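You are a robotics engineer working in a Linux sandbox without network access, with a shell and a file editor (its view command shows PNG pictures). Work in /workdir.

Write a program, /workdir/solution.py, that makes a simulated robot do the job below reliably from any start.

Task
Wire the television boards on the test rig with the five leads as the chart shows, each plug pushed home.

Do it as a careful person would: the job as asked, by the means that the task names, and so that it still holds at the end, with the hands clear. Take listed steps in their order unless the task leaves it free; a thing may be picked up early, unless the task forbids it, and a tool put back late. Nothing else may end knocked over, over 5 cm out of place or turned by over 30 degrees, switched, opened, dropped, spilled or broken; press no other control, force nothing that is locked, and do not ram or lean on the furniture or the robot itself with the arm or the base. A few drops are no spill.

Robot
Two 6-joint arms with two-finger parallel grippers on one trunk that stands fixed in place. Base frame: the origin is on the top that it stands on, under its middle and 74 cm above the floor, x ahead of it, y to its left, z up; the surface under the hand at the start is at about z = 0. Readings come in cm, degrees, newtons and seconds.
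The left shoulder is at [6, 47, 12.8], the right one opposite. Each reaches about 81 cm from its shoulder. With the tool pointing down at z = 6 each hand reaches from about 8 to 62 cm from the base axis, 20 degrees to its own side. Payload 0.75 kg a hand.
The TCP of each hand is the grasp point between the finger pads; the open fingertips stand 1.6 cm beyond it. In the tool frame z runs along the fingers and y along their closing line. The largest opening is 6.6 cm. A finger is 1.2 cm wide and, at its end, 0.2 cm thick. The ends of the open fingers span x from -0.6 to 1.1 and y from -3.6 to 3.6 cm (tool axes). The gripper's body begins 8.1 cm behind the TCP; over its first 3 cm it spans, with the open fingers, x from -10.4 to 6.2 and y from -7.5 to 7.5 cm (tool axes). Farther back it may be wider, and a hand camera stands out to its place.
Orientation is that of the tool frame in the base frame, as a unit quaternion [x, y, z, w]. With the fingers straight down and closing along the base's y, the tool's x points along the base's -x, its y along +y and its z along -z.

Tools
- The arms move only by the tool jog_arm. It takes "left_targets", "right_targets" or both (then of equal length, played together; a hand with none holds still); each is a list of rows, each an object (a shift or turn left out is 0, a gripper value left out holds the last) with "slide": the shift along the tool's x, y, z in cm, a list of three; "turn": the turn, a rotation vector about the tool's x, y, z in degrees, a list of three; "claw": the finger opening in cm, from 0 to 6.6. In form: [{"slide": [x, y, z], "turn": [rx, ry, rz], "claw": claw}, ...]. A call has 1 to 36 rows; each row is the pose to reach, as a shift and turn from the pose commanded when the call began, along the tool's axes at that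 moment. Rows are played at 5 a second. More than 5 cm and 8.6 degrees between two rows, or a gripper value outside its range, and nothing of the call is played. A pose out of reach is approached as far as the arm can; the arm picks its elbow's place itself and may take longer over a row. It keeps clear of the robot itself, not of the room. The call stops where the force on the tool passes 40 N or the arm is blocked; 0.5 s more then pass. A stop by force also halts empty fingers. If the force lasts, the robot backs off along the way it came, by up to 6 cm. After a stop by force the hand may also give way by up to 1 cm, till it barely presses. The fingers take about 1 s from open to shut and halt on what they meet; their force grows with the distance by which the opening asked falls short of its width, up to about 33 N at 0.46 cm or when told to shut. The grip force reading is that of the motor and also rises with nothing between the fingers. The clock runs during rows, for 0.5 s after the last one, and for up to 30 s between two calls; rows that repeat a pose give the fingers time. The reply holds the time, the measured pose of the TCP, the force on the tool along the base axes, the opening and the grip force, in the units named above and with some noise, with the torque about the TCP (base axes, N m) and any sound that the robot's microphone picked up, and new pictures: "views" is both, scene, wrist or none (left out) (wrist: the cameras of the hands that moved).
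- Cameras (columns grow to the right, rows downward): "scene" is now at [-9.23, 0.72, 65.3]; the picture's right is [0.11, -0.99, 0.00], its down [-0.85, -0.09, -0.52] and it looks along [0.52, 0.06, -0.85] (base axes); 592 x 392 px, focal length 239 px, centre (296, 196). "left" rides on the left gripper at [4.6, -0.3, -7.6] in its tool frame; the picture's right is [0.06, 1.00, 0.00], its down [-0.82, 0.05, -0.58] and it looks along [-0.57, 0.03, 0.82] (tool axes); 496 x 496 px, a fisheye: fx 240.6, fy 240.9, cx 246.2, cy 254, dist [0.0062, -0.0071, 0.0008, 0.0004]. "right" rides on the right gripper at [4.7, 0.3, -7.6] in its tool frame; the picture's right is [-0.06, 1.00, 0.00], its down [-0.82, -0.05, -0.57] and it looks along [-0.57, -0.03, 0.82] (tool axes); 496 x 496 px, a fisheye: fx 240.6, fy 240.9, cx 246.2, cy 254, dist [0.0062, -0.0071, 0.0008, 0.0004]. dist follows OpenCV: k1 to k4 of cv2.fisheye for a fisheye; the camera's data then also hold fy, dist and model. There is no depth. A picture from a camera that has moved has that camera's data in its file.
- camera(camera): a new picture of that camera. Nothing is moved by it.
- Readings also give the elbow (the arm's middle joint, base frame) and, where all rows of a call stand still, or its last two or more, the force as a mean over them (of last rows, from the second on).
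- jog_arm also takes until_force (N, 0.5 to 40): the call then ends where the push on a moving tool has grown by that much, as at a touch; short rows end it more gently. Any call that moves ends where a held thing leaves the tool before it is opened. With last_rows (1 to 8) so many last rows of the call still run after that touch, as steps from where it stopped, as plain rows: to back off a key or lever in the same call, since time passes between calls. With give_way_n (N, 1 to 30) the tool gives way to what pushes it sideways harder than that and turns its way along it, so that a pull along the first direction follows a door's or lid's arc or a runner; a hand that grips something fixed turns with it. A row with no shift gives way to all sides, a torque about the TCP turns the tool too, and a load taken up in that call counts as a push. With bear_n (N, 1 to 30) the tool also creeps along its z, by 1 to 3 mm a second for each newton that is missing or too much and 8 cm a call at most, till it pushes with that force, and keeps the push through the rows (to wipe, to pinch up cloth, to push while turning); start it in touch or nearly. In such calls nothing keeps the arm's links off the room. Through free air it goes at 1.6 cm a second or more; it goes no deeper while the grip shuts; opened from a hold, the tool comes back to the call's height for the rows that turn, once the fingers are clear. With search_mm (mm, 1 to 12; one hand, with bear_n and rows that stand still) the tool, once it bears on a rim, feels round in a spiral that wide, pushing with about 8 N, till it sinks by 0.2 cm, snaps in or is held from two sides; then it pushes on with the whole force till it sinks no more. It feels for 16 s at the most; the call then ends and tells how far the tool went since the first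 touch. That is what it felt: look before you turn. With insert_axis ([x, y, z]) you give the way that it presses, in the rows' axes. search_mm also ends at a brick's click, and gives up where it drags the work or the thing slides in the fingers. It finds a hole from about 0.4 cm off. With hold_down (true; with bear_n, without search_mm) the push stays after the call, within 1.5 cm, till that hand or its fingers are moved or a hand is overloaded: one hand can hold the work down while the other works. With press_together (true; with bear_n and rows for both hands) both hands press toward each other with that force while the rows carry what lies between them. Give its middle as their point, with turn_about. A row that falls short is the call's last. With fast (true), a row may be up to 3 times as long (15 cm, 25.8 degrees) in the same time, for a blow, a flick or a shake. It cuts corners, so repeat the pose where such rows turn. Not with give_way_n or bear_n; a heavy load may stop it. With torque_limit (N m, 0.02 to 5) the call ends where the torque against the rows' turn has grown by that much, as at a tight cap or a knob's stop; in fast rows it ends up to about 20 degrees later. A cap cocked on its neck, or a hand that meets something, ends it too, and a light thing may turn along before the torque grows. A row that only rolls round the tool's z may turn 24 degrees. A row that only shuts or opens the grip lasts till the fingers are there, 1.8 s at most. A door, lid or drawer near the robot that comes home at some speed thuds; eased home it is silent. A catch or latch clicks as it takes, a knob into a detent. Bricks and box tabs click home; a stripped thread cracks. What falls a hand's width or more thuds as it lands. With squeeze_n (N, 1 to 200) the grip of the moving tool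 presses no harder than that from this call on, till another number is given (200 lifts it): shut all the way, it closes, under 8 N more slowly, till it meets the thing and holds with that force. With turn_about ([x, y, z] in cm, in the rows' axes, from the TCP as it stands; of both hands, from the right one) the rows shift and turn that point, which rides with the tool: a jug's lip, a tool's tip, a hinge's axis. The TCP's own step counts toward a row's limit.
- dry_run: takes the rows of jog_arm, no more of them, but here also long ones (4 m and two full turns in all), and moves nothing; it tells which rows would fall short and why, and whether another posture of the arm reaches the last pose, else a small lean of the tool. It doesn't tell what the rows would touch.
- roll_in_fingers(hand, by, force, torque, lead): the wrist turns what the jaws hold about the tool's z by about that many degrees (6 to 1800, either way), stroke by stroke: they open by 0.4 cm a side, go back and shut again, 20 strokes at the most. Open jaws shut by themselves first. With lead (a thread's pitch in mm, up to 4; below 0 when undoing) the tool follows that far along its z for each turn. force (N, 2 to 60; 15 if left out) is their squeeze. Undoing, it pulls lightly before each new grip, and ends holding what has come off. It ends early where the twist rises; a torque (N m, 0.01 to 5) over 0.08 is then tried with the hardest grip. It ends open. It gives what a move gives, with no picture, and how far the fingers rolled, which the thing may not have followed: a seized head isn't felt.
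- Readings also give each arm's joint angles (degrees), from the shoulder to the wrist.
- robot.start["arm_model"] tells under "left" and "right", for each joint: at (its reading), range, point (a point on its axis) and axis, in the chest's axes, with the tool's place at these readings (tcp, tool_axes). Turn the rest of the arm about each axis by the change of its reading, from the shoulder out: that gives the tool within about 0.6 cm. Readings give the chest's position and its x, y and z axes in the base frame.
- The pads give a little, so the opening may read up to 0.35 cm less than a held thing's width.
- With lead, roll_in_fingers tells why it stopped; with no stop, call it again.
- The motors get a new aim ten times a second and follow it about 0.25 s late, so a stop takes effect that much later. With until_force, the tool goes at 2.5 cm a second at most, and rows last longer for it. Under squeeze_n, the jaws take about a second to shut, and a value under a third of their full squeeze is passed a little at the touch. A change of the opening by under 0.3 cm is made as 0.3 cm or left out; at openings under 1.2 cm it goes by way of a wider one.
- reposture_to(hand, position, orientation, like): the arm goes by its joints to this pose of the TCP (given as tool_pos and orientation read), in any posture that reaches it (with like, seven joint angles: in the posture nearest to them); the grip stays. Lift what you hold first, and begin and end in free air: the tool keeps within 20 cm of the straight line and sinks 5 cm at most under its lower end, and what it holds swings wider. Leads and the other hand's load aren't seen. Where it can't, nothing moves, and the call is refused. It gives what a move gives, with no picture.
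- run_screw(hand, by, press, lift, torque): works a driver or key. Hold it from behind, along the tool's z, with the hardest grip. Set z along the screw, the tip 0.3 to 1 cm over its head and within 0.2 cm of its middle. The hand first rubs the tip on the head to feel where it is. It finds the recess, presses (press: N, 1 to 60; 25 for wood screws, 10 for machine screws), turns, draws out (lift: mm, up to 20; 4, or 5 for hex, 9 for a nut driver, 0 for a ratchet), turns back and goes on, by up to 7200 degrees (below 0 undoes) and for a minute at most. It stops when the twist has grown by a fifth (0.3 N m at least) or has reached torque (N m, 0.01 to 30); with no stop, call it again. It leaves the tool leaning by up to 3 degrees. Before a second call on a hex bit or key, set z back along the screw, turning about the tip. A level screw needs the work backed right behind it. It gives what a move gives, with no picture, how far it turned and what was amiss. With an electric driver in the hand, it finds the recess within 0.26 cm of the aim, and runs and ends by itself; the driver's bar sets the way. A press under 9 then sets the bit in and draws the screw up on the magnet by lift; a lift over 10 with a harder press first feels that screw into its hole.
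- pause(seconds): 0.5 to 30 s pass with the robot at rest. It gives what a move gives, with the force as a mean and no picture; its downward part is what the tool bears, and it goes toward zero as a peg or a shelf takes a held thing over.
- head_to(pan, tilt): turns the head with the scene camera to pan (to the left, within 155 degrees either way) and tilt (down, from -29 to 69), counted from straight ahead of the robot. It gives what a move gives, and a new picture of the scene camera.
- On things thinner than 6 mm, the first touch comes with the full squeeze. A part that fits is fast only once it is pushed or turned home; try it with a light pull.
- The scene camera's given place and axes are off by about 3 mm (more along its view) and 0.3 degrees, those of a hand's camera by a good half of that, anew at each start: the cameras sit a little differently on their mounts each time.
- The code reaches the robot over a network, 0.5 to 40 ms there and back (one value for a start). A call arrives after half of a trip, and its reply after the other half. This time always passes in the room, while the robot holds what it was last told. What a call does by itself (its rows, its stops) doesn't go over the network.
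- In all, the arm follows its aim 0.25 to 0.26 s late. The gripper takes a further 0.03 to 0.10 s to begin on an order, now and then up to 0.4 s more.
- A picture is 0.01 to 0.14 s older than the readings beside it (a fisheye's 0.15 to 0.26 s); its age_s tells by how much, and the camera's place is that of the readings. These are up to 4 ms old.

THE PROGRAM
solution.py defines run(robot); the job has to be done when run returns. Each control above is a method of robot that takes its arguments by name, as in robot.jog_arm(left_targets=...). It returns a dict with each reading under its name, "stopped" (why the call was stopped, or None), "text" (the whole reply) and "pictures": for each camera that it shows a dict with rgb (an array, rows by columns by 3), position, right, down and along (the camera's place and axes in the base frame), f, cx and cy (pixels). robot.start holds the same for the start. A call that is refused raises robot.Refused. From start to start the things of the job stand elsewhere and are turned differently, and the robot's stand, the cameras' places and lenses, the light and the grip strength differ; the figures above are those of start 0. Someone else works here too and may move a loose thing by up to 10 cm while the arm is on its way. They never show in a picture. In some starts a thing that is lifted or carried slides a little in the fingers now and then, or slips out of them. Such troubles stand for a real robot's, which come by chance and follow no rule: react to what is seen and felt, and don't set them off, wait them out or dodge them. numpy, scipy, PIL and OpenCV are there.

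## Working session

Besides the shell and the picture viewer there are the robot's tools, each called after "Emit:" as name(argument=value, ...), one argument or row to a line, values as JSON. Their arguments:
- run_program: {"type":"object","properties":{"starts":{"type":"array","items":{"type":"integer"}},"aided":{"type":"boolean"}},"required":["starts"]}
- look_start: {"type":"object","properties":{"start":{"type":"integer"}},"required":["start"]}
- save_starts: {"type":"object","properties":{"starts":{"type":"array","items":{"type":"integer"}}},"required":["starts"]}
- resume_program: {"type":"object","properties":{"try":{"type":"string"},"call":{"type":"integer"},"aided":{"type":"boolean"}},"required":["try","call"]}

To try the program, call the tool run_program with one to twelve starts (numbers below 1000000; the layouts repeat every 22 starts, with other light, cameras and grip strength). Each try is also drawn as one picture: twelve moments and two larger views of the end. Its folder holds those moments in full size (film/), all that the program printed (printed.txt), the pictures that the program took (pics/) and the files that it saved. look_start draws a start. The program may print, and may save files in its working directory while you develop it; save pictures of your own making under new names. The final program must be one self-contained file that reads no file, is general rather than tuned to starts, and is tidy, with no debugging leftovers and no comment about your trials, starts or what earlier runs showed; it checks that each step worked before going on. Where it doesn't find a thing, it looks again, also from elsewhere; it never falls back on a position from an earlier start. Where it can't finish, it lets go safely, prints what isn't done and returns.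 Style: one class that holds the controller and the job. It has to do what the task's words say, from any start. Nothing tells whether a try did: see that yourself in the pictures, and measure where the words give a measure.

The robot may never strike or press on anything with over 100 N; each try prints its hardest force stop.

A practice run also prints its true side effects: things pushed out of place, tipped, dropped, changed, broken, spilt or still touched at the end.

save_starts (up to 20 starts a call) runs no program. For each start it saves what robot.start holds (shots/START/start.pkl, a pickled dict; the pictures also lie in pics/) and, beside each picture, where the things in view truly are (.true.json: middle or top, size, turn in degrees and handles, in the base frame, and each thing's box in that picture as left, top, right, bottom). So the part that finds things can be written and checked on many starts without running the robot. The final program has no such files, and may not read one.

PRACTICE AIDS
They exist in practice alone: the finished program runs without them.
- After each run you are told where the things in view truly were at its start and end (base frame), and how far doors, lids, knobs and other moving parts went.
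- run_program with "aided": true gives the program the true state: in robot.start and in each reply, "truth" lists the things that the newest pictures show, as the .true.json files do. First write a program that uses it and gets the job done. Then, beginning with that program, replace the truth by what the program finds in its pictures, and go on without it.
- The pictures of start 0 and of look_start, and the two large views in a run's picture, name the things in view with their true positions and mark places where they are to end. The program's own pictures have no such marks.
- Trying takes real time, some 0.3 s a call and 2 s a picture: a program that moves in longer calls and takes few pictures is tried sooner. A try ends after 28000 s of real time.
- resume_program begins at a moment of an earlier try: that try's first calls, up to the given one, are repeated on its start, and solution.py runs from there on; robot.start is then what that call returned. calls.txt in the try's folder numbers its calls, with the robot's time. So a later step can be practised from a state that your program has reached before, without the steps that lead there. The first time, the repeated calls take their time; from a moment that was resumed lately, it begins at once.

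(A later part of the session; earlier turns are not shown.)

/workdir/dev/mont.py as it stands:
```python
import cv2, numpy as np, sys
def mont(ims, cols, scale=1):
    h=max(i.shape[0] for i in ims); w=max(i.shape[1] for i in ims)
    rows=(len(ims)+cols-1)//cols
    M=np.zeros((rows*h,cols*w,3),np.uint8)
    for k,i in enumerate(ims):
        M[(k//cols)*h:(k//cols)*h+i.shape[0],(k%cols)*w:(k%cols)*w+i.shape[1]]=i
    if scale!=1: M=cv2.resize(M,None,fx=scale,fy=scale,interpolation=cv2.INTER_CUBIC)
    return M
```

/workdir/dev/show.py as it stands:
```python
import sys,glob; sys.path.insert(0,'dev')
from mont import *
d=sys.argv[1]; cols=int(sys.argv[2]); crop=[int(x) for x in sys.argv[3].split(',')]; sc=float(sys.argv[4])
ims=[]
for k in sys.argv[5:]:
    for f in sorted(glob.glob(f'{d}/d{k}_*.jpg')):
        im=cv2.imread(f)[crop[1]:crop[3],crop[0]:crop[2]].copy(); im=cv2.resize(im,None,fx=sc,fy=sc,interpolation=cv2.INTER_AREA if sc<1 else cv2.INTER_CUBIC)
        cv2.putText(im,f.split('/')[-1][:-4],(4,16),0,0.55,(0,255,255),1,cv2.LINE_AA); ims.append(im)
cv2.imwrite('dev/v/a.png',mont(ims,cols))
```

Emit:
run_program(
  starts=[0,3,5,10],
  aided=true,
)

```text
start 0: the program ran to its end; ended at 522 s after 420 calls; force stops 2, the hardest at 49 N; side effects: none; picture: runs/010_start0/film.png
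truly, at the start (base frame, cm): red lead middle [18.8, 29.3, 0.3]; red plug middle [24.3, 36.0, 0.5], turned -60.0 degrees; red plug middle [27.3, 31.1, 0.5], turned -58.0 degrees; black lead middle [19.0, 26.0, 0.5]; black plug middle [27.7, 24.6, 0.5], turned -120.0 degrees; black plug middle [25.0, 20.1, 0.5], turned -111.0 degrees; blue lead middle [18.8, -20.1, 0.4]; blue plug middle [24.4, -12.9, 0.5], turned -56.0 degrees; blue plug middle [27.3, -18.5, 0.5], turned -56.0 degrees; yellow lead middle [15.5, -27.6, 0.4]; yellow plug middle [26.4, -25.9, 0.5], turned -111.0 degrees; yellow plug middle [21.5, -35.9, 0.5], turned -110.0 degrees; green lead middle [13.5, 5.2, 0.2]; green plug middle [25.7, 10.7, 0.5], turned -108.0 degrees; green plug middle [20.1, -6.5, 0.5], turned -108.0 degrees; wiring chart middle [55.4, 9.3, 11.5], turned -89.0 degrees
truly, at the end (base frame, cm): red lead middle [22.9, 24.9, 3.0]; red plug middle [31.0, 29.0, 4.0], turned -90.0 degrees; red plug middle [31.0, 20.7, 4.0], turned -90.0 degrees; black lead middle [22.8, 11.2, 2.9]; black plug middle [31.0, 14.8, 4.0], turned -90.0 degrees; black plug middle [31.0, 7.5, 4.0], turned -90.0 degrees; blue lead middle [22.9, -11.1, 2.7]; blue plug middle [30.9, -8.1, 4.0], turned -90.0 degrees; blue plug middle [30.9, -14.4, 4.0], turned -90.0 degrees; yellow lead middle [22.7, -12.0, 2.4]; yellow plug middle [30.9, -3.0, 4.0], turned -89.0 degrees; yellow plug middle [30.9, -20.6, 4.0], turned -90.0 degrees; green lead middle [21.9, -6.4, 1.8]; green plug middle [30.9, 2.3, 4.0], turned -90.0 degrees; green plug middle [31.0, -10.0, 0.5], turned -32.0 degrees; wiring chart middle [55.4, 9.3, 11.5], turned -89.0 degrees
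, 0) F [-8.47, 1.16, -7.11] tip [-0.06 -0.03  0.  ]  
[413]       move (12, 0, 0) F [-6.51, -3.01, -9.32] tip [ 0.02 -0.02 -0.  ]  
[414]       move (16, 0, 0) F [-15.03, 2.69, -6.34] tip [ 0.27 -0.04  0.02]  
[415]       move (20, 0, 0) F [-17.63, 2.26, -5.89] tip [ 0.65 -0.01  0.  ]  snap
[416]       move  F [0.63, -0.6, -4.93] tip [0.67 0.04 0.  ]  
[416]     < press True
[416]   < insert True
[417]   grip 2.5999999999999996 2.59 0.2   at [-1.18 29.35  5.57]
All five leads are plugged home.

start 3: the program ran to its end; ended at 654 s after 521 calls; force stops 0; side effects: none; picture: runs/010_start3/film.png
truly, at the start (base frame, cm): red lead middle [9.7, 26.6, 0.3]; red plug middle [18.3, 29.2, 0.5], turned -95.0 degrees; red plug middle [17.6, 22.6, 0.5], turned -95.0 degrees; black lead middle [19.2, 21.5, 0.3]; black plug middle [26.8, 26.1, 0.5], turned -80.0 degrees; black plug middle [27.9, 19.7, 0.5], turned -80.0 degrees; blue lead middle [13.7, -13.9, 0.3]; blue plug middle [21.0, -8.9, 0.5], turned -76.0 degrees; blue plug middle [22.4, -14.9, 0.5], turned -75.0 degrees; yellow lead middle [10.5, -22.9, 0.4]; yellow plug middle [20.3, -21.8, 0.5], turned -119.0 degrees; yellow plug middle [16.8, -32.3, 0.5], turned -120.0 degrees; green lead middle [14.2, 3.6, 0.2]; green plug middle [23.2, 13.4, 0.5], turned -85.0 degrees; green plug middle [24.8, -4.5, 0.5], turned -85.0 degrees; wiring chart middle [55.7, 0.9, 11.5], turned -90.0 degrees
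truly, at the end (base frame, cm): red lead middle [22.8, 24.9, 3.1]; red plug middle [30.9, 29.0, 4.0], turned -90.0 degrees; red plug middle [30.9, 20.7, 4.0], turned -91.0 degrees; black lead middle [22.8, 11.2, 2.9]; black plug middle [30.9, 14.8, 4.0], turned -90.0 degrees; black plug middle [31.0, 7.5, 4.0], turned -90.0 degrees; blue lead middle [22.7, -11.0, 1.6]; blue plug middle [30.5, -8.1, 3.6], turned -90.0 degrees; blue plug middle [30.8, -14.3, 3.8], turned -97.0 degrees; yellow lead middle [22.7, -11.8, 2.2]; yellow plug middle [30.9, -2.9, 4.0], turned -90.0 degrees; yellow plug middle [30.9, -20.6, 4.0], turned -91.0 degrees; green lead middle [24.3, -12.0, 2.6]; green plug middle [30.9, 2.3, 4.0], turned -89.0 degrees; green plug middle [30.9, -26.4, 4.0], turned -91.0 degrees
) F [-9.09, 1.48, -0.79] tip [ 0.13  0.01 -0.03]  
[514]       move (12, 0, 0) F [-12.22, 0.85, -2.77] tip [ 0.17  0.01 -0.03]  
[515]       move (16, 0, 0) F [-16.03, 1.89, -1.0] tip [ 0.34 -0.01 -0.02]  
[516]       move (20, 0, 0) F [-17.7, -0.73, -5.55] tip [ 0.68 -0.03 -0.03]  snap
[517]       move  F [-1.66, 0.42, -1.84] tip [ 0.68 -0.   -0.04]  
[517]     < press True
[517]   < insert True
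[518]   grip 2.5999999999999996 2.59 0.1   at [-1.01 21.1   5.31]
All five leads are plugged home.

start 5: the program ran to its end; ended at 508 s after 413 calls; force stops 0; side effects: none; picture: runs/010_start5/film.png
truly, at the start (base frame, cm): red lead middle [24.6, 41.8, 0.3]; red plug middle [33.0, 39.2, 0.5], turned -129.0 degrees; red plug middle [28.9, 34.1, 0.5], turned -129.0 degrees; black lead middle [11.2, 16.9, 0.3]; black plug middle [18.3, 22.3, 0.5], turned -74.0 degrees; black plug middle [20.1, 16.0, 0.5], turned -74.0 degrees; blue lead middle [17.4, -10.7, 0.3]; blue plug middle [26.0, -8.7, 0.5], turned -98.0 degrees; blue plug middle [25.1, -15.2, 0.5], turned -98.0 degrees; yellow lead middle [5.1, -22.0, 0.3]; yellow plug middle [15.4, -19.2, 0.5], turned -107.0 degrees; yellow plug middle [12.0, -30.2, 0.5], turned -107.0 degrees; green lead middle [18.1, 5.8, 0.2]; green plug middle [28.2, 15.3, 0.5], turned -91.0 degrees; green plug middle [27.8, -2.7, 0.5], turned -91.0 degrees; wiring chart middle [53.9, -1.7, 11.5], turned -90.0 degrees
truly, at the end (base frame, cm): red lead middle [24.0, 24.0, 2.9]; red plug middle [30.9, 20.7, 4.0], turned -91.0 degrees; red plug middle [31.0, 29.0, 4.0], turned -90.0 degrees; black lead middle [22.8, 11.2, 3.1]; black plug middle [30.9, 14.8, 4.0], turned -90.0 degrees; black plug middle [30.9, 7.5, 4.0], turned -90.0 degrees; blue lead middle [22.9, -11.2, 2.4]; blue plug middle [30.9, -8.1, 4.0], turned -90.0 degrees; blue plug middle [30.9, -14.4, 4.0], turned -90.0 degrees; yellow lead middle [22.5, -11.8, 2.8]; yellow plug middle [30.9, -2.9, 4.0], turned -89.0 degrees; yellow plug middle [30.9, -20.6, 3.9], turned -91.0 degrees; green lead middle [23.1, -12.2, 2.7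]; green plug middle [30.9, 2.3, 4.0], turned -89.0 degrees; green plug middle [30.9, -26.4, 3.9], turned -93.0 degrees
[-10.56, 0.18, -11.81] tip [ 0.03  0.   -0.06]  
[406]       move (16, 0, 0) F [-11.22, -3.46, -11.31] tip [ 0.12 -0.03 -0.04]  
[407]       move (20, 0, 0) F [-16.06, -0.87, -12.32] tip [ 0.18 -0.02  0.01]  
[408]       move (24, 0, 0) F [-19.08, -0.76, -7.69] tip [ 0.68 -0.01  0.02]  snap
[409]       move  F [0.72, 0.08, -1.67] tip [0.67 0.09 0.02]  
[409]     < press True
[409]   < insert True
[410]   grip 2.5999999999999996 2.58 0.0   at [-1.21 21.08  5.29]
All five leads are plugged home.

start 10: the program ran to its end; ended at 514 s after 403 calls; force stops 0; side effects: none; picture: runs/010_start10/film.png
truly, at the start (base frame, cm): red lead middle [7.6, 31.3, 0.3]; red plug middle [15.1, 36.1, 0.5], turned -79.0 degrees; red plug middle [16.2, 29.7, 0.5], turned -79.0 degrees; black lead middle [18.4, 28.5, 0.3]; black plug middle [27.1, 30.4, 0.5], turned -99.0 degrees; black plug middle [26.0, 24.0, 0.5], turned -99.0 degrees; blue lead middle [14.2, -14.1, 0.4]; blue plug middle [22.3, -9.7, 0.5], turned -80.0 degrees; blue plug middle [22.2, -15.8, 0.6], turned -76.0 degrees; yellow lead middle [11.8, -23.6, 0.4]; yellow plug middle [21.6, -21.7, 0.5], turned -114.0 degrees; yellow plug middle [18.7, -32.1, 0.5], turned -110.0 degrees; green lead middle [15.3, 4.5, 0.2]; green plug middle [25.5, 13.0, 0.5], turned -93.0 degrees; green plug middle [24.7, -5.0, 0.5], turned -93.0 degrees; wiring chart middle [54.4, 1.7, 11.5], turned -90.0 degrees
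truly, at the end (base frame, cm): red lead middle [22.8, 24.8, 3.0]; red plug middle [30.9, 29.0, 4.0], turned -90.0 degrees; red plug middle [30.9, 20.7, 4.0], turned -90.0 degrees; black lead middle [22.8, 11.2, 2.9]; black plug middle [31.0, 14.8, 4.0], turned -90.0 degrees; black plug middle [30.9, 7.5, 4.0], turned -90.0 degrees; blue lead middle [23.0, -10.6, 2.5]; blue plug middle [31.0, -8.1, 4.0], turned -90.0 degrees; blue plug middle [30.9, -14.4, 4.0], turned -90.0 degrees; yellow lead middle [21.5, -17.6, 2.2]; yellow plug middle [27.7, -20.1, 0.6], turned -139.0 degrees; yellow plug middle [30.9, -20.6, 3.9], turned -90.0 degrees; green lead middle [24.6, -14.7, 2.9]; green plug middle [31.1, 0.8, 1.2], turned -72.0 degrees; green plug middle [30.9, -26.4, 4.0], turned -91.0 degrees
) F [-6.16, -0.15, -9.18] tip [ 0.12  0.1  -0.1 ]  
[396]       move (12, 0, 0) F [-10.32, 0.63, -8.77] tip [ 0.17  0.01 -0.09]  
[397]       move (16, 0, 0) F [-15.18, 2.85, 0.07] tip [ 0.41 -0.05 -0.1 ]  
[398]       move (20, 0, 0) F [-19.18, 1.91, -1.79] tip [ 0.75 -0.04 -0.1 ]  snap
[399]       move  F [0.76, -0.63, -1.01] tip [ 0.77  0.04 -0.1 ]  
[399]     < press True
[399]   < insert True
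[400]   grip 2.5999999999999996 2.6 0.1   at [-1.07 21.05  5.26]
All five leads are plugged home.
```

```bash
cd /workdir; ls runs/010_start0 | grep -v '^d[0-9]'; cat > dev/lg.sh <<'E'
# compact log: dev/lg.sh DIR [from] [to]
grep -v '^$' runs/$1/printed.txt | awk -v a=${2:-0} -v b=${3:-99999} '{n=substr($0,2,4)+0; if(n>=a&&n<=b)print}' | grep -v 'rig .* ok\|plan_grip\|< survey\|< pick True\|< carry True\|< press True\|> survey\|> press\|held ok' | grep -v 'move .*tip \[[^]]*\] *$' | cut -c1-210
E
sh dev/lg.sh 010_start0
```

```text
calls.txt
film
film.png
log.pkl
pics
printed.txt
solution.py
[  0] > prepare
[  7] < prepare {'red': [0, 1], 'yellow': [5, 8], 'green': [4, 9], 'blue': [6, 7], 'black': [2, 3]}
[  7] > wire green [4, 9]
[ 10]     spot green 1.54 38 0.95 [-11.86  -6.02   0.57] yaw -18.0 roll -0.5 pitch 0.1
[ 10]     spot green 1.49 49 0.98 [-6.3  11.2   0.47] yaw -18.8 roll 3.0 pitch 0.0
[ 10]   > pick right green [-11.86  -6.02   0.57] yaw -18.0 roll -0.5 pitch 0.1
[ 13]     spot green 1.55 44 1.0 [-11.8   -6.09   0.53] yaw -18.0 roll -1.3 pitch -0.9
[ 15]     spot green 1.54 42 1.0 [-11.84  -6.08   0.59] yaw -18.1 roll -1.3 pitch 0.1
[ 22]     grip 0.0 1.27 32.9   at [-12.04  -6.03   2.22]
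[ 23]   > carry right green 9
[ 25]   > insert right green 9
[ 37]       move (20, 0, 0) F [-15.87, 0.84, -7.13] tip [ 0.63 -0.02  0.03]  snap
[ 38]   < insert True
[ 39]   grip 2.5999999999999996 2.59 0.0   at [ -1.34 -26.28   5.55]
[ 45]     spot green 1.57 37 0.92 [-8.17  2.18  0.59] yaw 51.8 roll -1.8 pitch 1.1
[ 45]   > pick left green [-8.17  2.18  0.59] yaw 51.8 roll -1.8 pitch 1.1
[ 48]     spot green 1.54 44 1.0 [-8.2   2.21  0.51] yaw 51.7 roll 0.5 pitch 0.3
[ 50]     spot green 1.57 42 1.0 [-8.18  2.17  0.54] yaw 51.8 roll 0.9 pitch 0.8
[ 57]     grip 0.0 1.3 33.2   at [-8.57  1.96  2.22]
[ 58]   > carry left green 4
[ 60]   > insert left green 4
[ 86]       move (24, 0, 0) F [-23.64, 0.05, -6.57] tip [0.72 0.06 0.05] stopped in row 3 (left hand): the arm was blocked; the commanded pose is now the measured one snap
[ 87]   < insert True
[ 88]   grip 2.5999999999999996 2.59 0.0   at [-1.36  2.57  5.64]
[ 91] > wire yellow [5, 8]
[ 95]     spot yellow 1.58 43 0.86 [-10.52 -35.56   0.52] yaw -19.7 roll -2.0 pitch -0.6
[ 95]     spot yellow 1.11 34 0.85 [ -5.61 -25.51   0.56] yaw -21.4 roll 0.7 pitch -0.6
[ 95]   > pick right yellow [ -5.61 -25.51   0.56] yaw -21.4 roll 0.7 pitch -0.6
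[ 98]     spot yellow 1.23 29 0.66 [ -5.61 -25.52   0.51] yaw -20.9 roll 0.0 pitch -4.3
[100]     spot yellow 1.39 29 0.69 [ -5.53 -25.56   0.4 ] yaw -20.3 roll 1.3 pitch -2.6
[103]     grip 0.0 1.27 33.0   at [ -5.74 -25.62   1.87]
[104]   > carry right yellow 5
[106]     move  F [-1.07, -4.43, -0.45] miss [ 0.05 -0.01 -0.02]  pop
[106]   > insert right yellow 5
[122]     < press FAILED
[143]       move (20, 0, 0) F [-18.16, 1.24, -5.05] tip [ 0.78 -0.   -0.06]  snap
[144]   < insert True
[145]   grip 2.5999999999999996 2.59 0.0   at [-1.17 -2.67  5.25]
[150]     spot yellow 1.58 44 1.0 [-10.83 -25.97   0.51] yaw -66.4 roll -2.2 pitch -0.6
[150]   > pick right yellow [-10.83 -25.97   0.51] yaw -66.4 roll -2.2 pitch -0.6
[153]     spot yellow 1.54 44 1.0 [-10.81 -26.02   0.47] yaw -65.3 roll -0.7 pitch -1.3
[155]     spot yellow 1.53 42 1.0 [-10.78 -26.02   0.48] yaw -65.2 roll -0.4 pitch -0.8
[158]     grip 0.0 1.27 33.1   at [-10.8  -25.99   1.98]
[159]   > carry right yellow 8
[161]   > insert right yellow 8
[173]       move (24, 0, 0) F [-18.19, 2.25, -8.48] tip [ 0.71 -0.01 -0.02]  snap
[174]   < insert True
[175]   grip 2.5999999999999996 2.59 0.1   at [ -1.21 -20.51   5.3 ]
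[177] > wire blue [6, 7]
[180]     spot blue 1.58 48 1.0 [ -4.08 -16.2    0.54] yaw 28.6 roll -8.3 pitch -2.4
[180]     spot blue 1.04 43 0.96 [ -7.13 -12.24   0.59] yaw 19.1 roll -0.0 pitch 2.0
[180]   > pick right blue [ -7.13 -12.24   0.59] yaw 19.1 roll -0.0 pitch 2.0
[183]     spot blue 1.09 45 0.92 [ -7.11 -12.23   0.48] yaw 18.1 roll 0.3 pitch 0.1
[183]     spot blue 1.29 16 0.48 [ -3.76 -16.36   0.42] yaw 30.8 roll -4.2 pitch -4.9
[185]     spot blue 1.12 42 0.89 [ -7.13 -12.25   0.53] yaw 18.4 roll -0.4 pitch -0.3
[189]     grip 0.0 1.58 32.4   at [ -7.15 -12.5    1.91]
[190]   > carry right blue 6
[192]   > insert right blue 6
[204]       move (20, 0, 0) F [-19.71, -1.38, -2.9] tip [ 0.7   0.01 -0.04]  snap
[205]   < insert True
[206]   grip 2.9 2.88 0.1   at [-1.18 -7.76  5.3 ]
[211]     spot blue 1.59 49 1.0 [ -2.48 -16.01   0.44] yaw -7.3 roll 0.5 pitch -2.2
[211]   > pick right blue [ -2.48 -16.01   0.44] yaw -7.3 roll 0.5 pitch -2.2
[214]     spot blue 1.59 49 1.0 [ -2.46 -16.02   0.43] yaw -7.6 roll 0.3 pitch -3.8
[216]     spot blue 1.59 43 0.91 [ -2.49 -16.01   0.47] yaw -7.3 roll 0.1 pitch -3.6
[219]     grip 0.0 1.58 32.8   at [ -2.59 -16.09   1.9 ]
[220]   > carry right blue 7
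[222]   > insert right blue 7
[238]       move (24, 0, 0) F [-20.57, 0.45, -6.51] tip [ 0.72  0.02 -0.03]  snap
[239]   < insert True
[240]   grip 2.9 2.88 0.1   at [ -1.3  -14.19   5.35]
[242] > wire black [2, 3]
[246]     spot black 1.53 55 1.0 [-4.32 25.15  0.52] yaw -32.1 roll 0.3 pitch -0.8
[246]     spot black 1.23 38 0.84 [-6.99 20.58  0.62] yaw -21.2 roll 1.2 pitch 1.0
[246]   > pick left black [-6.99 20.58  0.62] yaw -21.2 roll 1.2 pitch 1.0
[249]     spot black 1.56 49 1.0 [-6.97 20.55  0.52] yaw -21.3 roll 0.2 pitch -1.2
[251]     spot black 1.46 46 0.98 [-6.93 20.53  0.49] yaw -21.3 roll -0.6 pitch -0.7
[258]     grip 0.0 1.58 33.1   at [-7.11 20.45  2.21]
[259]   > carry left black 3
[261]   > insert left black 3
[272]       move (20, 0, 0) F [-17.32, 0.13, -4.54] tip [ 0.71 -0.04 -0.09]  snap
[273]   < insert True
[274]   grip 2.9 2.88 0.1   at [-1.14  7.83  5.51]
[279]     spot black 1.51 48 1.0 [-6.16 20.38  0.49] yaw 41.7 roll -1.7 pitch 0.3
[279]   > pick left black [-6.16 20.38  0.49] yaw 41.7 roll -1.7 pitch 0.3
[282]     spot black 1.52 49 1.0 [-6.19 20.4   0.47] yaw 41.3 roll -0.1 pitch 0.8
[284]     spot black 1.53 47 1.0 [-6.19 20.4   0.5 ] yaw 41.4 roll 0.7 pitch 0.2
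[287]     move  F [-0.77, -0.43, 12.87] miss [0.06 0.01 0.19]  
[289]     grip 0.0 1.58 33.1   at [-6.5  20.53  2.16]
[290]   > carry left black 2
[292]   > insert left black 2
[311]       move (20, 0, 0) F [-16.96, -0.36, -3.72] tip [ 0.74 -0.02 -0.08]  snap
[312]   < insert True
[313]   grip 2.9 2.88 0.1   at [-1.17 15.1   5.49]
[315] > wire red [0, 1]
[318]     spot red 1.58 39 0.98 [-4.75 31.33  0.56] yaw 32.9 roll -4.0 pitch 1.0
[318]     spot red 1.58 38 0.95 [-7.77 36.27  0.59] yaw 30.0 roll -0.9 pitch 1.4
[318]   > pick left red [-4.75 31.33  0.56] yaw 32.9 roll -4.0 pitch 1.0
[321]     spot red 1.55 44 1.0 [-4.75 31.25  0.51] yaw 32.8 roll -0.4 pitch 0.8
[321]     spot red 1.41 37 0.95 [-7.77 36.34  0.45] yaw 30.5 roll 1.9 pitch -1.5
[323]     spot red 1.54 42 1.0 [-4.74 31.25  0.52] yaw 32.7 roll 0.9 pitch 0.9
[325]     move  F [-4.3, 0.22, 14.05] miss [-0.04 -0.03  0.2 ]  
[326]     move  F [-4.89, 0.97, 15.52] miss [-0.04 -0.03  0.2 ]  
[327]     move  F [-5.18, 0.76, 15.72] miss [-0.04 -0.04  0.2 ]  
[328]     grip 0.0 1.3 32.9 stopped in row 1 (left hand): the force on the tool passed its limit at 40 N (the readings are from after the stop); the commanded pose is now the measured one  at [-5.1  31.45  2.19
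[329]   > carry left red 1
[331]   > insert left red 1
[333]     held BAD 0 0.0 d [-0.01  0.   -0.  ] [ 0.01 -0.04 -0.01] | [ 0.16  0.08 -0.19] yaw -0.6 roll 0.1 pitch 1.4 w 1.44
[333]   < insert FAILED
[333]   > lay_down left red
[335]     grip 2.5999999999999996 2.64 0.1   at [-6.33 21.26  2.32]
[341]     spot red 1.58 43 0.98 [-5.04 31.61  0.42] yaw 35.8 roll 6.2 pitch 0.1
[341]     spot red 1.53 39 0.91 [-7.72 36.34  0.44] yaw 30.4 roll 3.2 pitch -0.6
[341]   > pick left red [-5.04 31.61  0.42] yaw 35.8 roll 6.2 pitch 0.1
[344]     spot red 1.49 44 1.0 [-5.09 31.53  0.5 ] yaw 35.7 roll 0.4 pitch 0.9
[344]     spot red 1.35 27 0.93 [-7.76 36.32  0.44] yaw 31.2 roll 1.7 pitch -1.1
[346]     spot red 1.54 42 1.0 [-5.07 31.53  0.49] yaw 35.4 roll 0.8 pitch 0.4
[348]     move  F [-3.58, -0.14, 11.81] miss [ 0.   -0.05  0.19]  
[349]     move  F [-2.98, 1.35, 17.42] miss [ 0.01 -0.05  0.19]  
[350]     move  F [-3.0, 0.84, 17.26] miss [ 0.   -0.05  0.19]  
[351]     grip 0.0 1.3 32.8   at [-5.42 31.66  2.18]
[352]   > carry left red 1
[354]   > insert left red 1
[367]       move (24, 0, 0) F [-18.03, -3.3, -5.67] tip [ 0.65 -0.01 -0.05]  snap
[368]   < insert True
[369]   grip 2.5999999999999996 2.59 0.0   at [-1.28 21.04  5.47]
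[374]     spot red 1.58 44 1.0 [-7.58 35.8   0.52] yaw 53.3 roll -1.3 pitch 0.5
[374]   > pick left red [-7.58 35.8   0.52] yaw 53.3 roll -1.3 pitch 0.5
[377]     spot red 1.56 44 1.0 [-7.66 35.76  0.51] yaw 53.3 roll 0.6 pitch 1.1
[379]     spot red 1.57 42 1.0 [-7.65 35.77  0.57] yaw 53.0 roll 0.5 pitch -2.2
[381]     move  F [-5.54, -0.41, 18.03] miss [ 0.02 -0.15  0.13]  
[382]     grip 0.0 1.63 0.1 stopped in row 1 (left hand): the force on the tool passed its limit at 49 N (the readings are from after the stop); the commanded pose is now the measured one  at [-8.11 35.77  2.22
[383]     grip 2.5 2.52 0.1   at [-8.1  35.76  2.22]
[383]   < pick FAILED
[389]     spot red 1.55 38 0.95 [-8.03 35.99  0.59] yaw 56.3 roll -2.1 pitch 1.0
[389]   > pick left red [-8.03 35.99  0.59] yaw 56.3 roll -2.1 pitch 1.0
[392]     spot red 1.55 44 1.0 [-8.03 35.95  0.55] yaw 56.7 roll -2.7 pitch 1.6
[394]     spot red 1.53 42 1.0 [-8.05 35.95  0.56] yaw 56.5 roll -2.9 pitch 1.5
[397]     move  F [-2.73, -0.72, 12.57] miss [ 0.03 -0.11  0.15]  
[398]     move  F [-2.52, -1.82, 14.14] miss [ 0.03 -0.11  0.15]  
[399]     grip 0.0 1.3 33.4   at [-8.49 35.92  2.21]
[400]   > carry left red 0
[402]   > insert left red 0
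[415]       move (20, 0, 0) F [-17.63, 2.26, -5.89] tip [ 0.65 -0.01  0.  ]  snap
[416]   < insert True
[417]   grip 2.5999999999999996 2.59 0.2   at [-1.18 29.35  5.57]
All five leads are plugged home.
```

View /workdir/runs/010_start0/film.png

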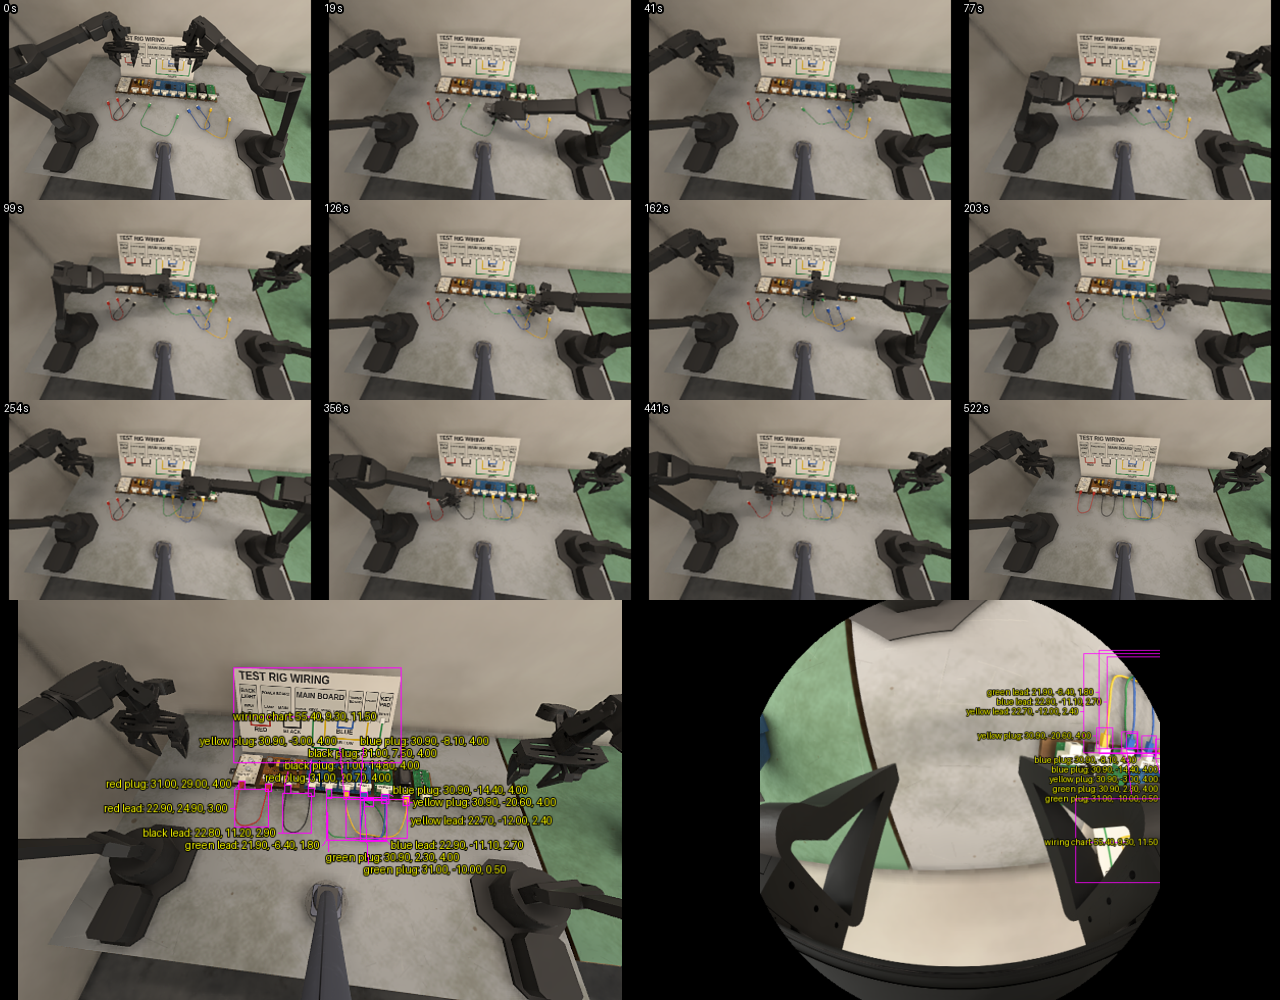

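```bash
cd /workdir && python dev/show.py runs/010_start0 3 146,146,846,846 0.6 095 098 100 104 108 150; sh dev/lg.sh 010_start3 0 400
```

```text
[  0] > prepare
[  7] < prepare {'red': [0, 1], 'yellow': [5, 8], 'green': [4, 9], 'blue': [6, 7], 'black': [2, 3]}
[  7] > wire green [4, 9]
[ 10]     spot green 1.54 36 0.9 [-8.82 13.72  0.59] yaw 4.9 roll -0.4 pitch 1.0
[ 10]     spot green 1.43 35 0.7 [-7.24 -4.28  0.47] yaw 6.1 roll -0.4 pitch 0.3
[ 11]   > pick right green [-7.24 -4.28  0.47] yaw 6.1 roll -0.4 pitch 0.3
[ 15]     spot green 1.55 44 1.0 [-7.2  -4.26  0.49] yaw 5.1 roll -0.2 pitch -0.1
[ 17]     spot green 1.55 42 1.0 [-7.23 -4.22  0.52] yaw 4.7 roll -0.5 pitch 0.3
[ 20]     grip 0.0 1.27 32.6   at [-7.37 -4.26  2.  ]
[ 21]   > carry right green 9
[ 23]   > insert right green 9
[ 35]       move (20, 0, 0) F [-18.83, -0.77, -5.43] tip [ 0.69  0.01 -0.06]  snap
[ 36]   < insert True
[ 37]   grip 2.5999999999999996 2.59 0.0   at [ -1.3  -26.09   5.33]
[ 43]     spot green 1.53 36 0.9 [-9.93  2.66  0.6 ] yaw 56.4 roll -0.6 pitch 0.9
[ 43]   > pick left green [-9.93  2.66  0.6 ] yaw 56.4 roll -0.6 pitch 0.9
[ 46]     spot green 1.49 44 1.0 [-9.92  2.72  0.54] yaw 56.4 roll 0.8 pitch 1.7
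[ 48]     spot green 1.54 42 1.0 [-9.91  2.66  0.62] yaw 56.5 roll 1.0 pitch 1.4
[ 53]     grip 0.0 1.3 33.1   at [-10.26   2.64   2.19]
[ 54]   > carry left green 4
[ 56]   > insert left green 4
[ 69]       move (20, 0, 0) F [-18.24, 0.14, -3.27] tip [ 0.77 -0.03 -0.07]  snap
[ 70]   < insert True
[ 71]   grip 2.5999999999999996 2.59 0.1   at [-1.07  2.67  5.35]
[ 73] > wire yellow [5, 8]
[ 77]     spot yellow 1.59 35 0.88 [-15.18 -31.85   0.58] yaw -30.2 roll -1.5 pitch -1.6
[ 77]     spot yellow 1.59 43 0.86 [-11.65 -21.35   0.54] yaw -29.3 roll 1.8 pitch -2.7
[ 77]   > pick right yellow [-11.65 -21.35   0.54] yaw -29.3 roll 1.8 pitch -2.7
[ 80]     spot yellow 1.53 44 1.0 [-11.58 -21.48   0.53] yaw -29.2 roll -1.3 pitch -2.0
[ 82]     spot yellow 1.55 42 1.0 [-11.59 -21.45   0.57] yaw -29.5 roll -0.6 pitch -2.2
[ 85]     grip 0.0 1.3 32.7   at [-11.96 -21.58   1.97]
[ 86]   > carry right yellow 5
[ 88]   > insert right yellow 5
[107]       move (20, 0, 0) F [-18.26, 0.08, -3.56] tip [ 0.77 -0.02 -0.04]  snap
[108]   < insert True
[109]   grip 2.5999999999999996 2.59 0.1   at [-1.31 -2.74  5.24]
[114]     spot yellow 1.58 43 0.86 [-13.94 -23.89   0.6 ] yaw -68.2 roll -1.6 pitch 0.6
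[114]   > pick right yellow [-13.94 -23.89   0.6 ] yaw -68.2 roll -1.6 pitch 0.6
[118]     spot yellow 1.56 44 1.0 [-13.92 -23.94   0.51] yaw -69.6 roll -0.7 pitch -2.8
[120]     spot yellow 1.53 42 1.0 [-13.88 -23.92   0.57] yaw -69.5 roll -1.1 pitch -3.3
[123]     grip 0.0 1.27 32.6   at [-13.94 -23.76   1.99]
[124]   > carry right yellow 8
[126]   > insert right yellow 8
[147]       move (16, 0, 0) F [-15.27, -2.77, -1.24] tip [ 0.74  0.   -0.08]  snap
[148]   < insert True
[149]   grip 2.5999999999999996 2.59 0.1   at [ -1.3  -20.36   5.22]
[151] > wire blue [6, 7]
[154]     spot blue 1.34 45 0.82 [-11.05  -8.67   0.5 ] yaw 13.7 roll 2.4 pitch 1.7
[154]     spot blue 1.21 38 0.84 [ -9.56 -14.69   0.56] yaw 15.6 roll -0.2 pitch 1.3
[154]   > pick right blue [-11.05  -8.67   0.5 ] yaw 13.7 roll 2.4 pitch 1.7
[157]     spot blue 1.41 39 0.83 [-11.02  -8.72   0.57] yaw 13.8 roll 0.2 pitch -5.4
[159]     spot blue 1.42 44 0.94 [-10.94  -8.69   0.56] yaw 14.7 roll 1.4 pitch 0.9
[164]     grip 0.0 1.59 33.5   at [-11.2   -8.37   2.33]
[165]     held BAD 6 0.22 d [0.16 0.01 0.03] [-0.07 -0.47 -0.04] | [-0.08  0.   -0.26] yaw -0.0 roll 0.0 pitch 0.9 w 1.59
[165]   > carry right blue 6
[167]   > insert right blue 6
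[169]     held BAD 10 0.43 d [ 0.41 -0.02  0.19] [ 0.07  0.01 -0.39] | [-0.08  0.   -0.26] yaw -0.0 roll 0.0 pitch 0.9 w 1.59
[169]   < insert FAILED
[169]   > lay_down right blue
[171]     grip 2.9 2.89 0.1   at [-6.03 -7.89  2.53]
[176]     spot blue 1.44 41 0.91 [-8.14 -8.62  0.58] yaw 2.1 roll -0.3 pitch 1.0
[176]     spot blue 1.47 41 0.75 [ -7.08 -16.23   0.47] yaw -3.7 roll -1.7 pitch -0.3
[176]   > pick right blue [-8.14 -8.62  0.58] yaw 2.1 roll -0.3 pitch 1.0
[179]     spot blue 1.42 38 0.78 [-8.12 -8.59  0.52] yaw 1.4 roll 0.6 pitch -1.9
[181]     spot blue 1.43 38 0.81 [-8.08 -8.6   0.53] yaw 1.5 roll 1.0 pitch -1.4
[186]     grip 0.0 1.59 33.7   at [-8.2  -8.67  1.98]
[187]   > carry right blue 6
[189]   > insert right blue 6
[202]       move (20, 0, 0) F [-18.98, -2.64, -1.79] tip [ 0.71 -0.02 -0.04]  snap
[203]   < insert True
[204]   grip 2.9 2.86 0.1   at [-1.34 -7.8   5.26]
[209]     spot blue 1.41 41 0.84 [ -5.65 -17.22   0.44] yaw -31.1 roll 1.1 pitch 0.4
[209]   > pick right blue [ -5.65 -17.22   0.44] yaw -31.1 roll 1.1 pitch 0.4
[213]     spot blue 1.58 49 1.0 [ -5.67 -17.24   0.45] yaw -31.4 roll -1.2 pitch -1.5
[215]     spot blue 1.57 47 1.0 [ -5.7  -17.22   0.48] yaw -31.7 roll -1.4 pitch -0.8
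[218]     grip 0.0 1.59 33.3   at [ -5.84 -17.21   1.93]
[219]   > carry right blue 7
[221]   > insert right blue 7
[239]       move (24, 0, 0) F [-21.43, -0.3, -5.37] tip [ 0.7   0.04 -0.04]  snap
[240]   < insert True
[241]   grip 2.9 2.89 0.0   at [ -1.46 -14.01   5.25]
[243] > wire black [2, 3]
[247]     spot black 1.57 62 1.0 [-5.28 26.41  0.52] yaw 8.4 roll 4.1 pitch 3.3
[247]     spot black 1.45 49 0.86 [-4.19 19.99  0.54] yaw 9.0 roll -0.4 pitch 1.9
[247]   > pick left black [-4.19 19.99  0.54] yaw 9.0 roll -0.4 pitch 1.9
[250]     spot black 1.52 49 1.0 [-4.14 20.03  0.43] yaw 9.6 roll 0.5 pitch 0.3
[250]     spot black 1.32 40 0.91 [-5.21 26.53  0.39] yaw 9.0 roll 2.6 pitch -0.4
[252]     spot black 1.49 43 0.91 [-4.07 20.03  0.37] yaw 9.6 roll 0.3 pitch 0.0
[255]     grip 0.0 1.59 32.2   at [-4.24 20.28  1.93]
[256]   > carry left black 3
[258]   > insert left black 3
[284]       move (24, 0, 0) F [-26.26, 4.04, -1.58] tip [0.12 0.11 0.05] stopped in row 4 (left hand): the arm was blocked; the commanded pose is now the measured one 
[285]     < press FAILED
[307]       move (24, 0, 0) F [-27.37, 5.85, -1.93] tip [ 0.14 -0.09  0.17] stopped in row 4 (left hand): the arm was blocked; the commanded pose is now the measured one 
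[308]     < press FAILED
[328]       move (24, 0, 0) F [-27.32, 6.08, -1.38] tip [ 0.14 -0.    0.13] stopped in row 4 (left hand): the arm was blocked; the commanded pose is now the measured one 
[329]     < press FAILED
[342]       move (20, 0, 0) F [-21.45, 3.66, -0.1] tip [ 0.85  0.02 -0.16]  snap
[343]   < insert True
[344]   grip 2.9 2.89 0.1   at [-1.11  7.81  5.43]
[350]     spot black 1.57 48 1.0 [-5.09 22.43  0.5 ] yaw 39.7 roll 0.3 pitch 0.9
[350]   > pick left black [-5.09 22.43  0.5 ] yaw 39.7 roll 0.3 pitch 0.9
[353]     spot black 1.55 49 1.0 [-5.09 22.45  0.46] yaw 39.1 roll 1.3 pitch 0.9
[355]     spot black 1.57 47 1.0 [-5.09 22.44  0.47] yaw 38.6 roll 1.0 pitch 0.4
[358]     grip 0.0 1.59 32.7   at [-5.45 22.64  1.99]
[359]   > carry left black 2
[361]   > insert left black 2
[378]       move (20, 0, 0) F [-16.71, -1.51, -4.23] tip [ 0.78 -0.07 -0.02]  snap
[379]   < insert True
[380]   grip 2.9 2.89 0.0   at [-1.18 15.17  5.41]
[382] > wire red [0, 1]
[385]     spot red 1.56 48 0.96 [-13.55  29.43   0.54] yaw 32.0 roll 4.7 pitch 0.9
[385]     spot red 1.57 34 0.77 [-10.72  13.16   0.47] yaw -21.9 roll -0.1 pitch -1.4
[385]   > pick left red [-13.55  29.43   0.54] yaw 32.0 roll 4.7 pitch 0.9
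[388]     spot red 1.56 44 1.0 [-13.36  29.46   0.56] yaw 33.0 roll 1.0 pitch 1.3
[390]     rig left BAD 4 0.57 [0. 0. 0.] [0. 0. 0.] at [-13.9   29.13   3.95]
[390]     spot red 1.53 42 1.0 [-13.22  29.46   0.67] yaw 33.3 roll 0.7 pitch 0.9
[393]     grip 0.0 1.3 32.9   at [-13.63  29.63   2.25]
[394]   > carry left red 0
[396]   > insert left red 0
All five leads are plugged home.
```

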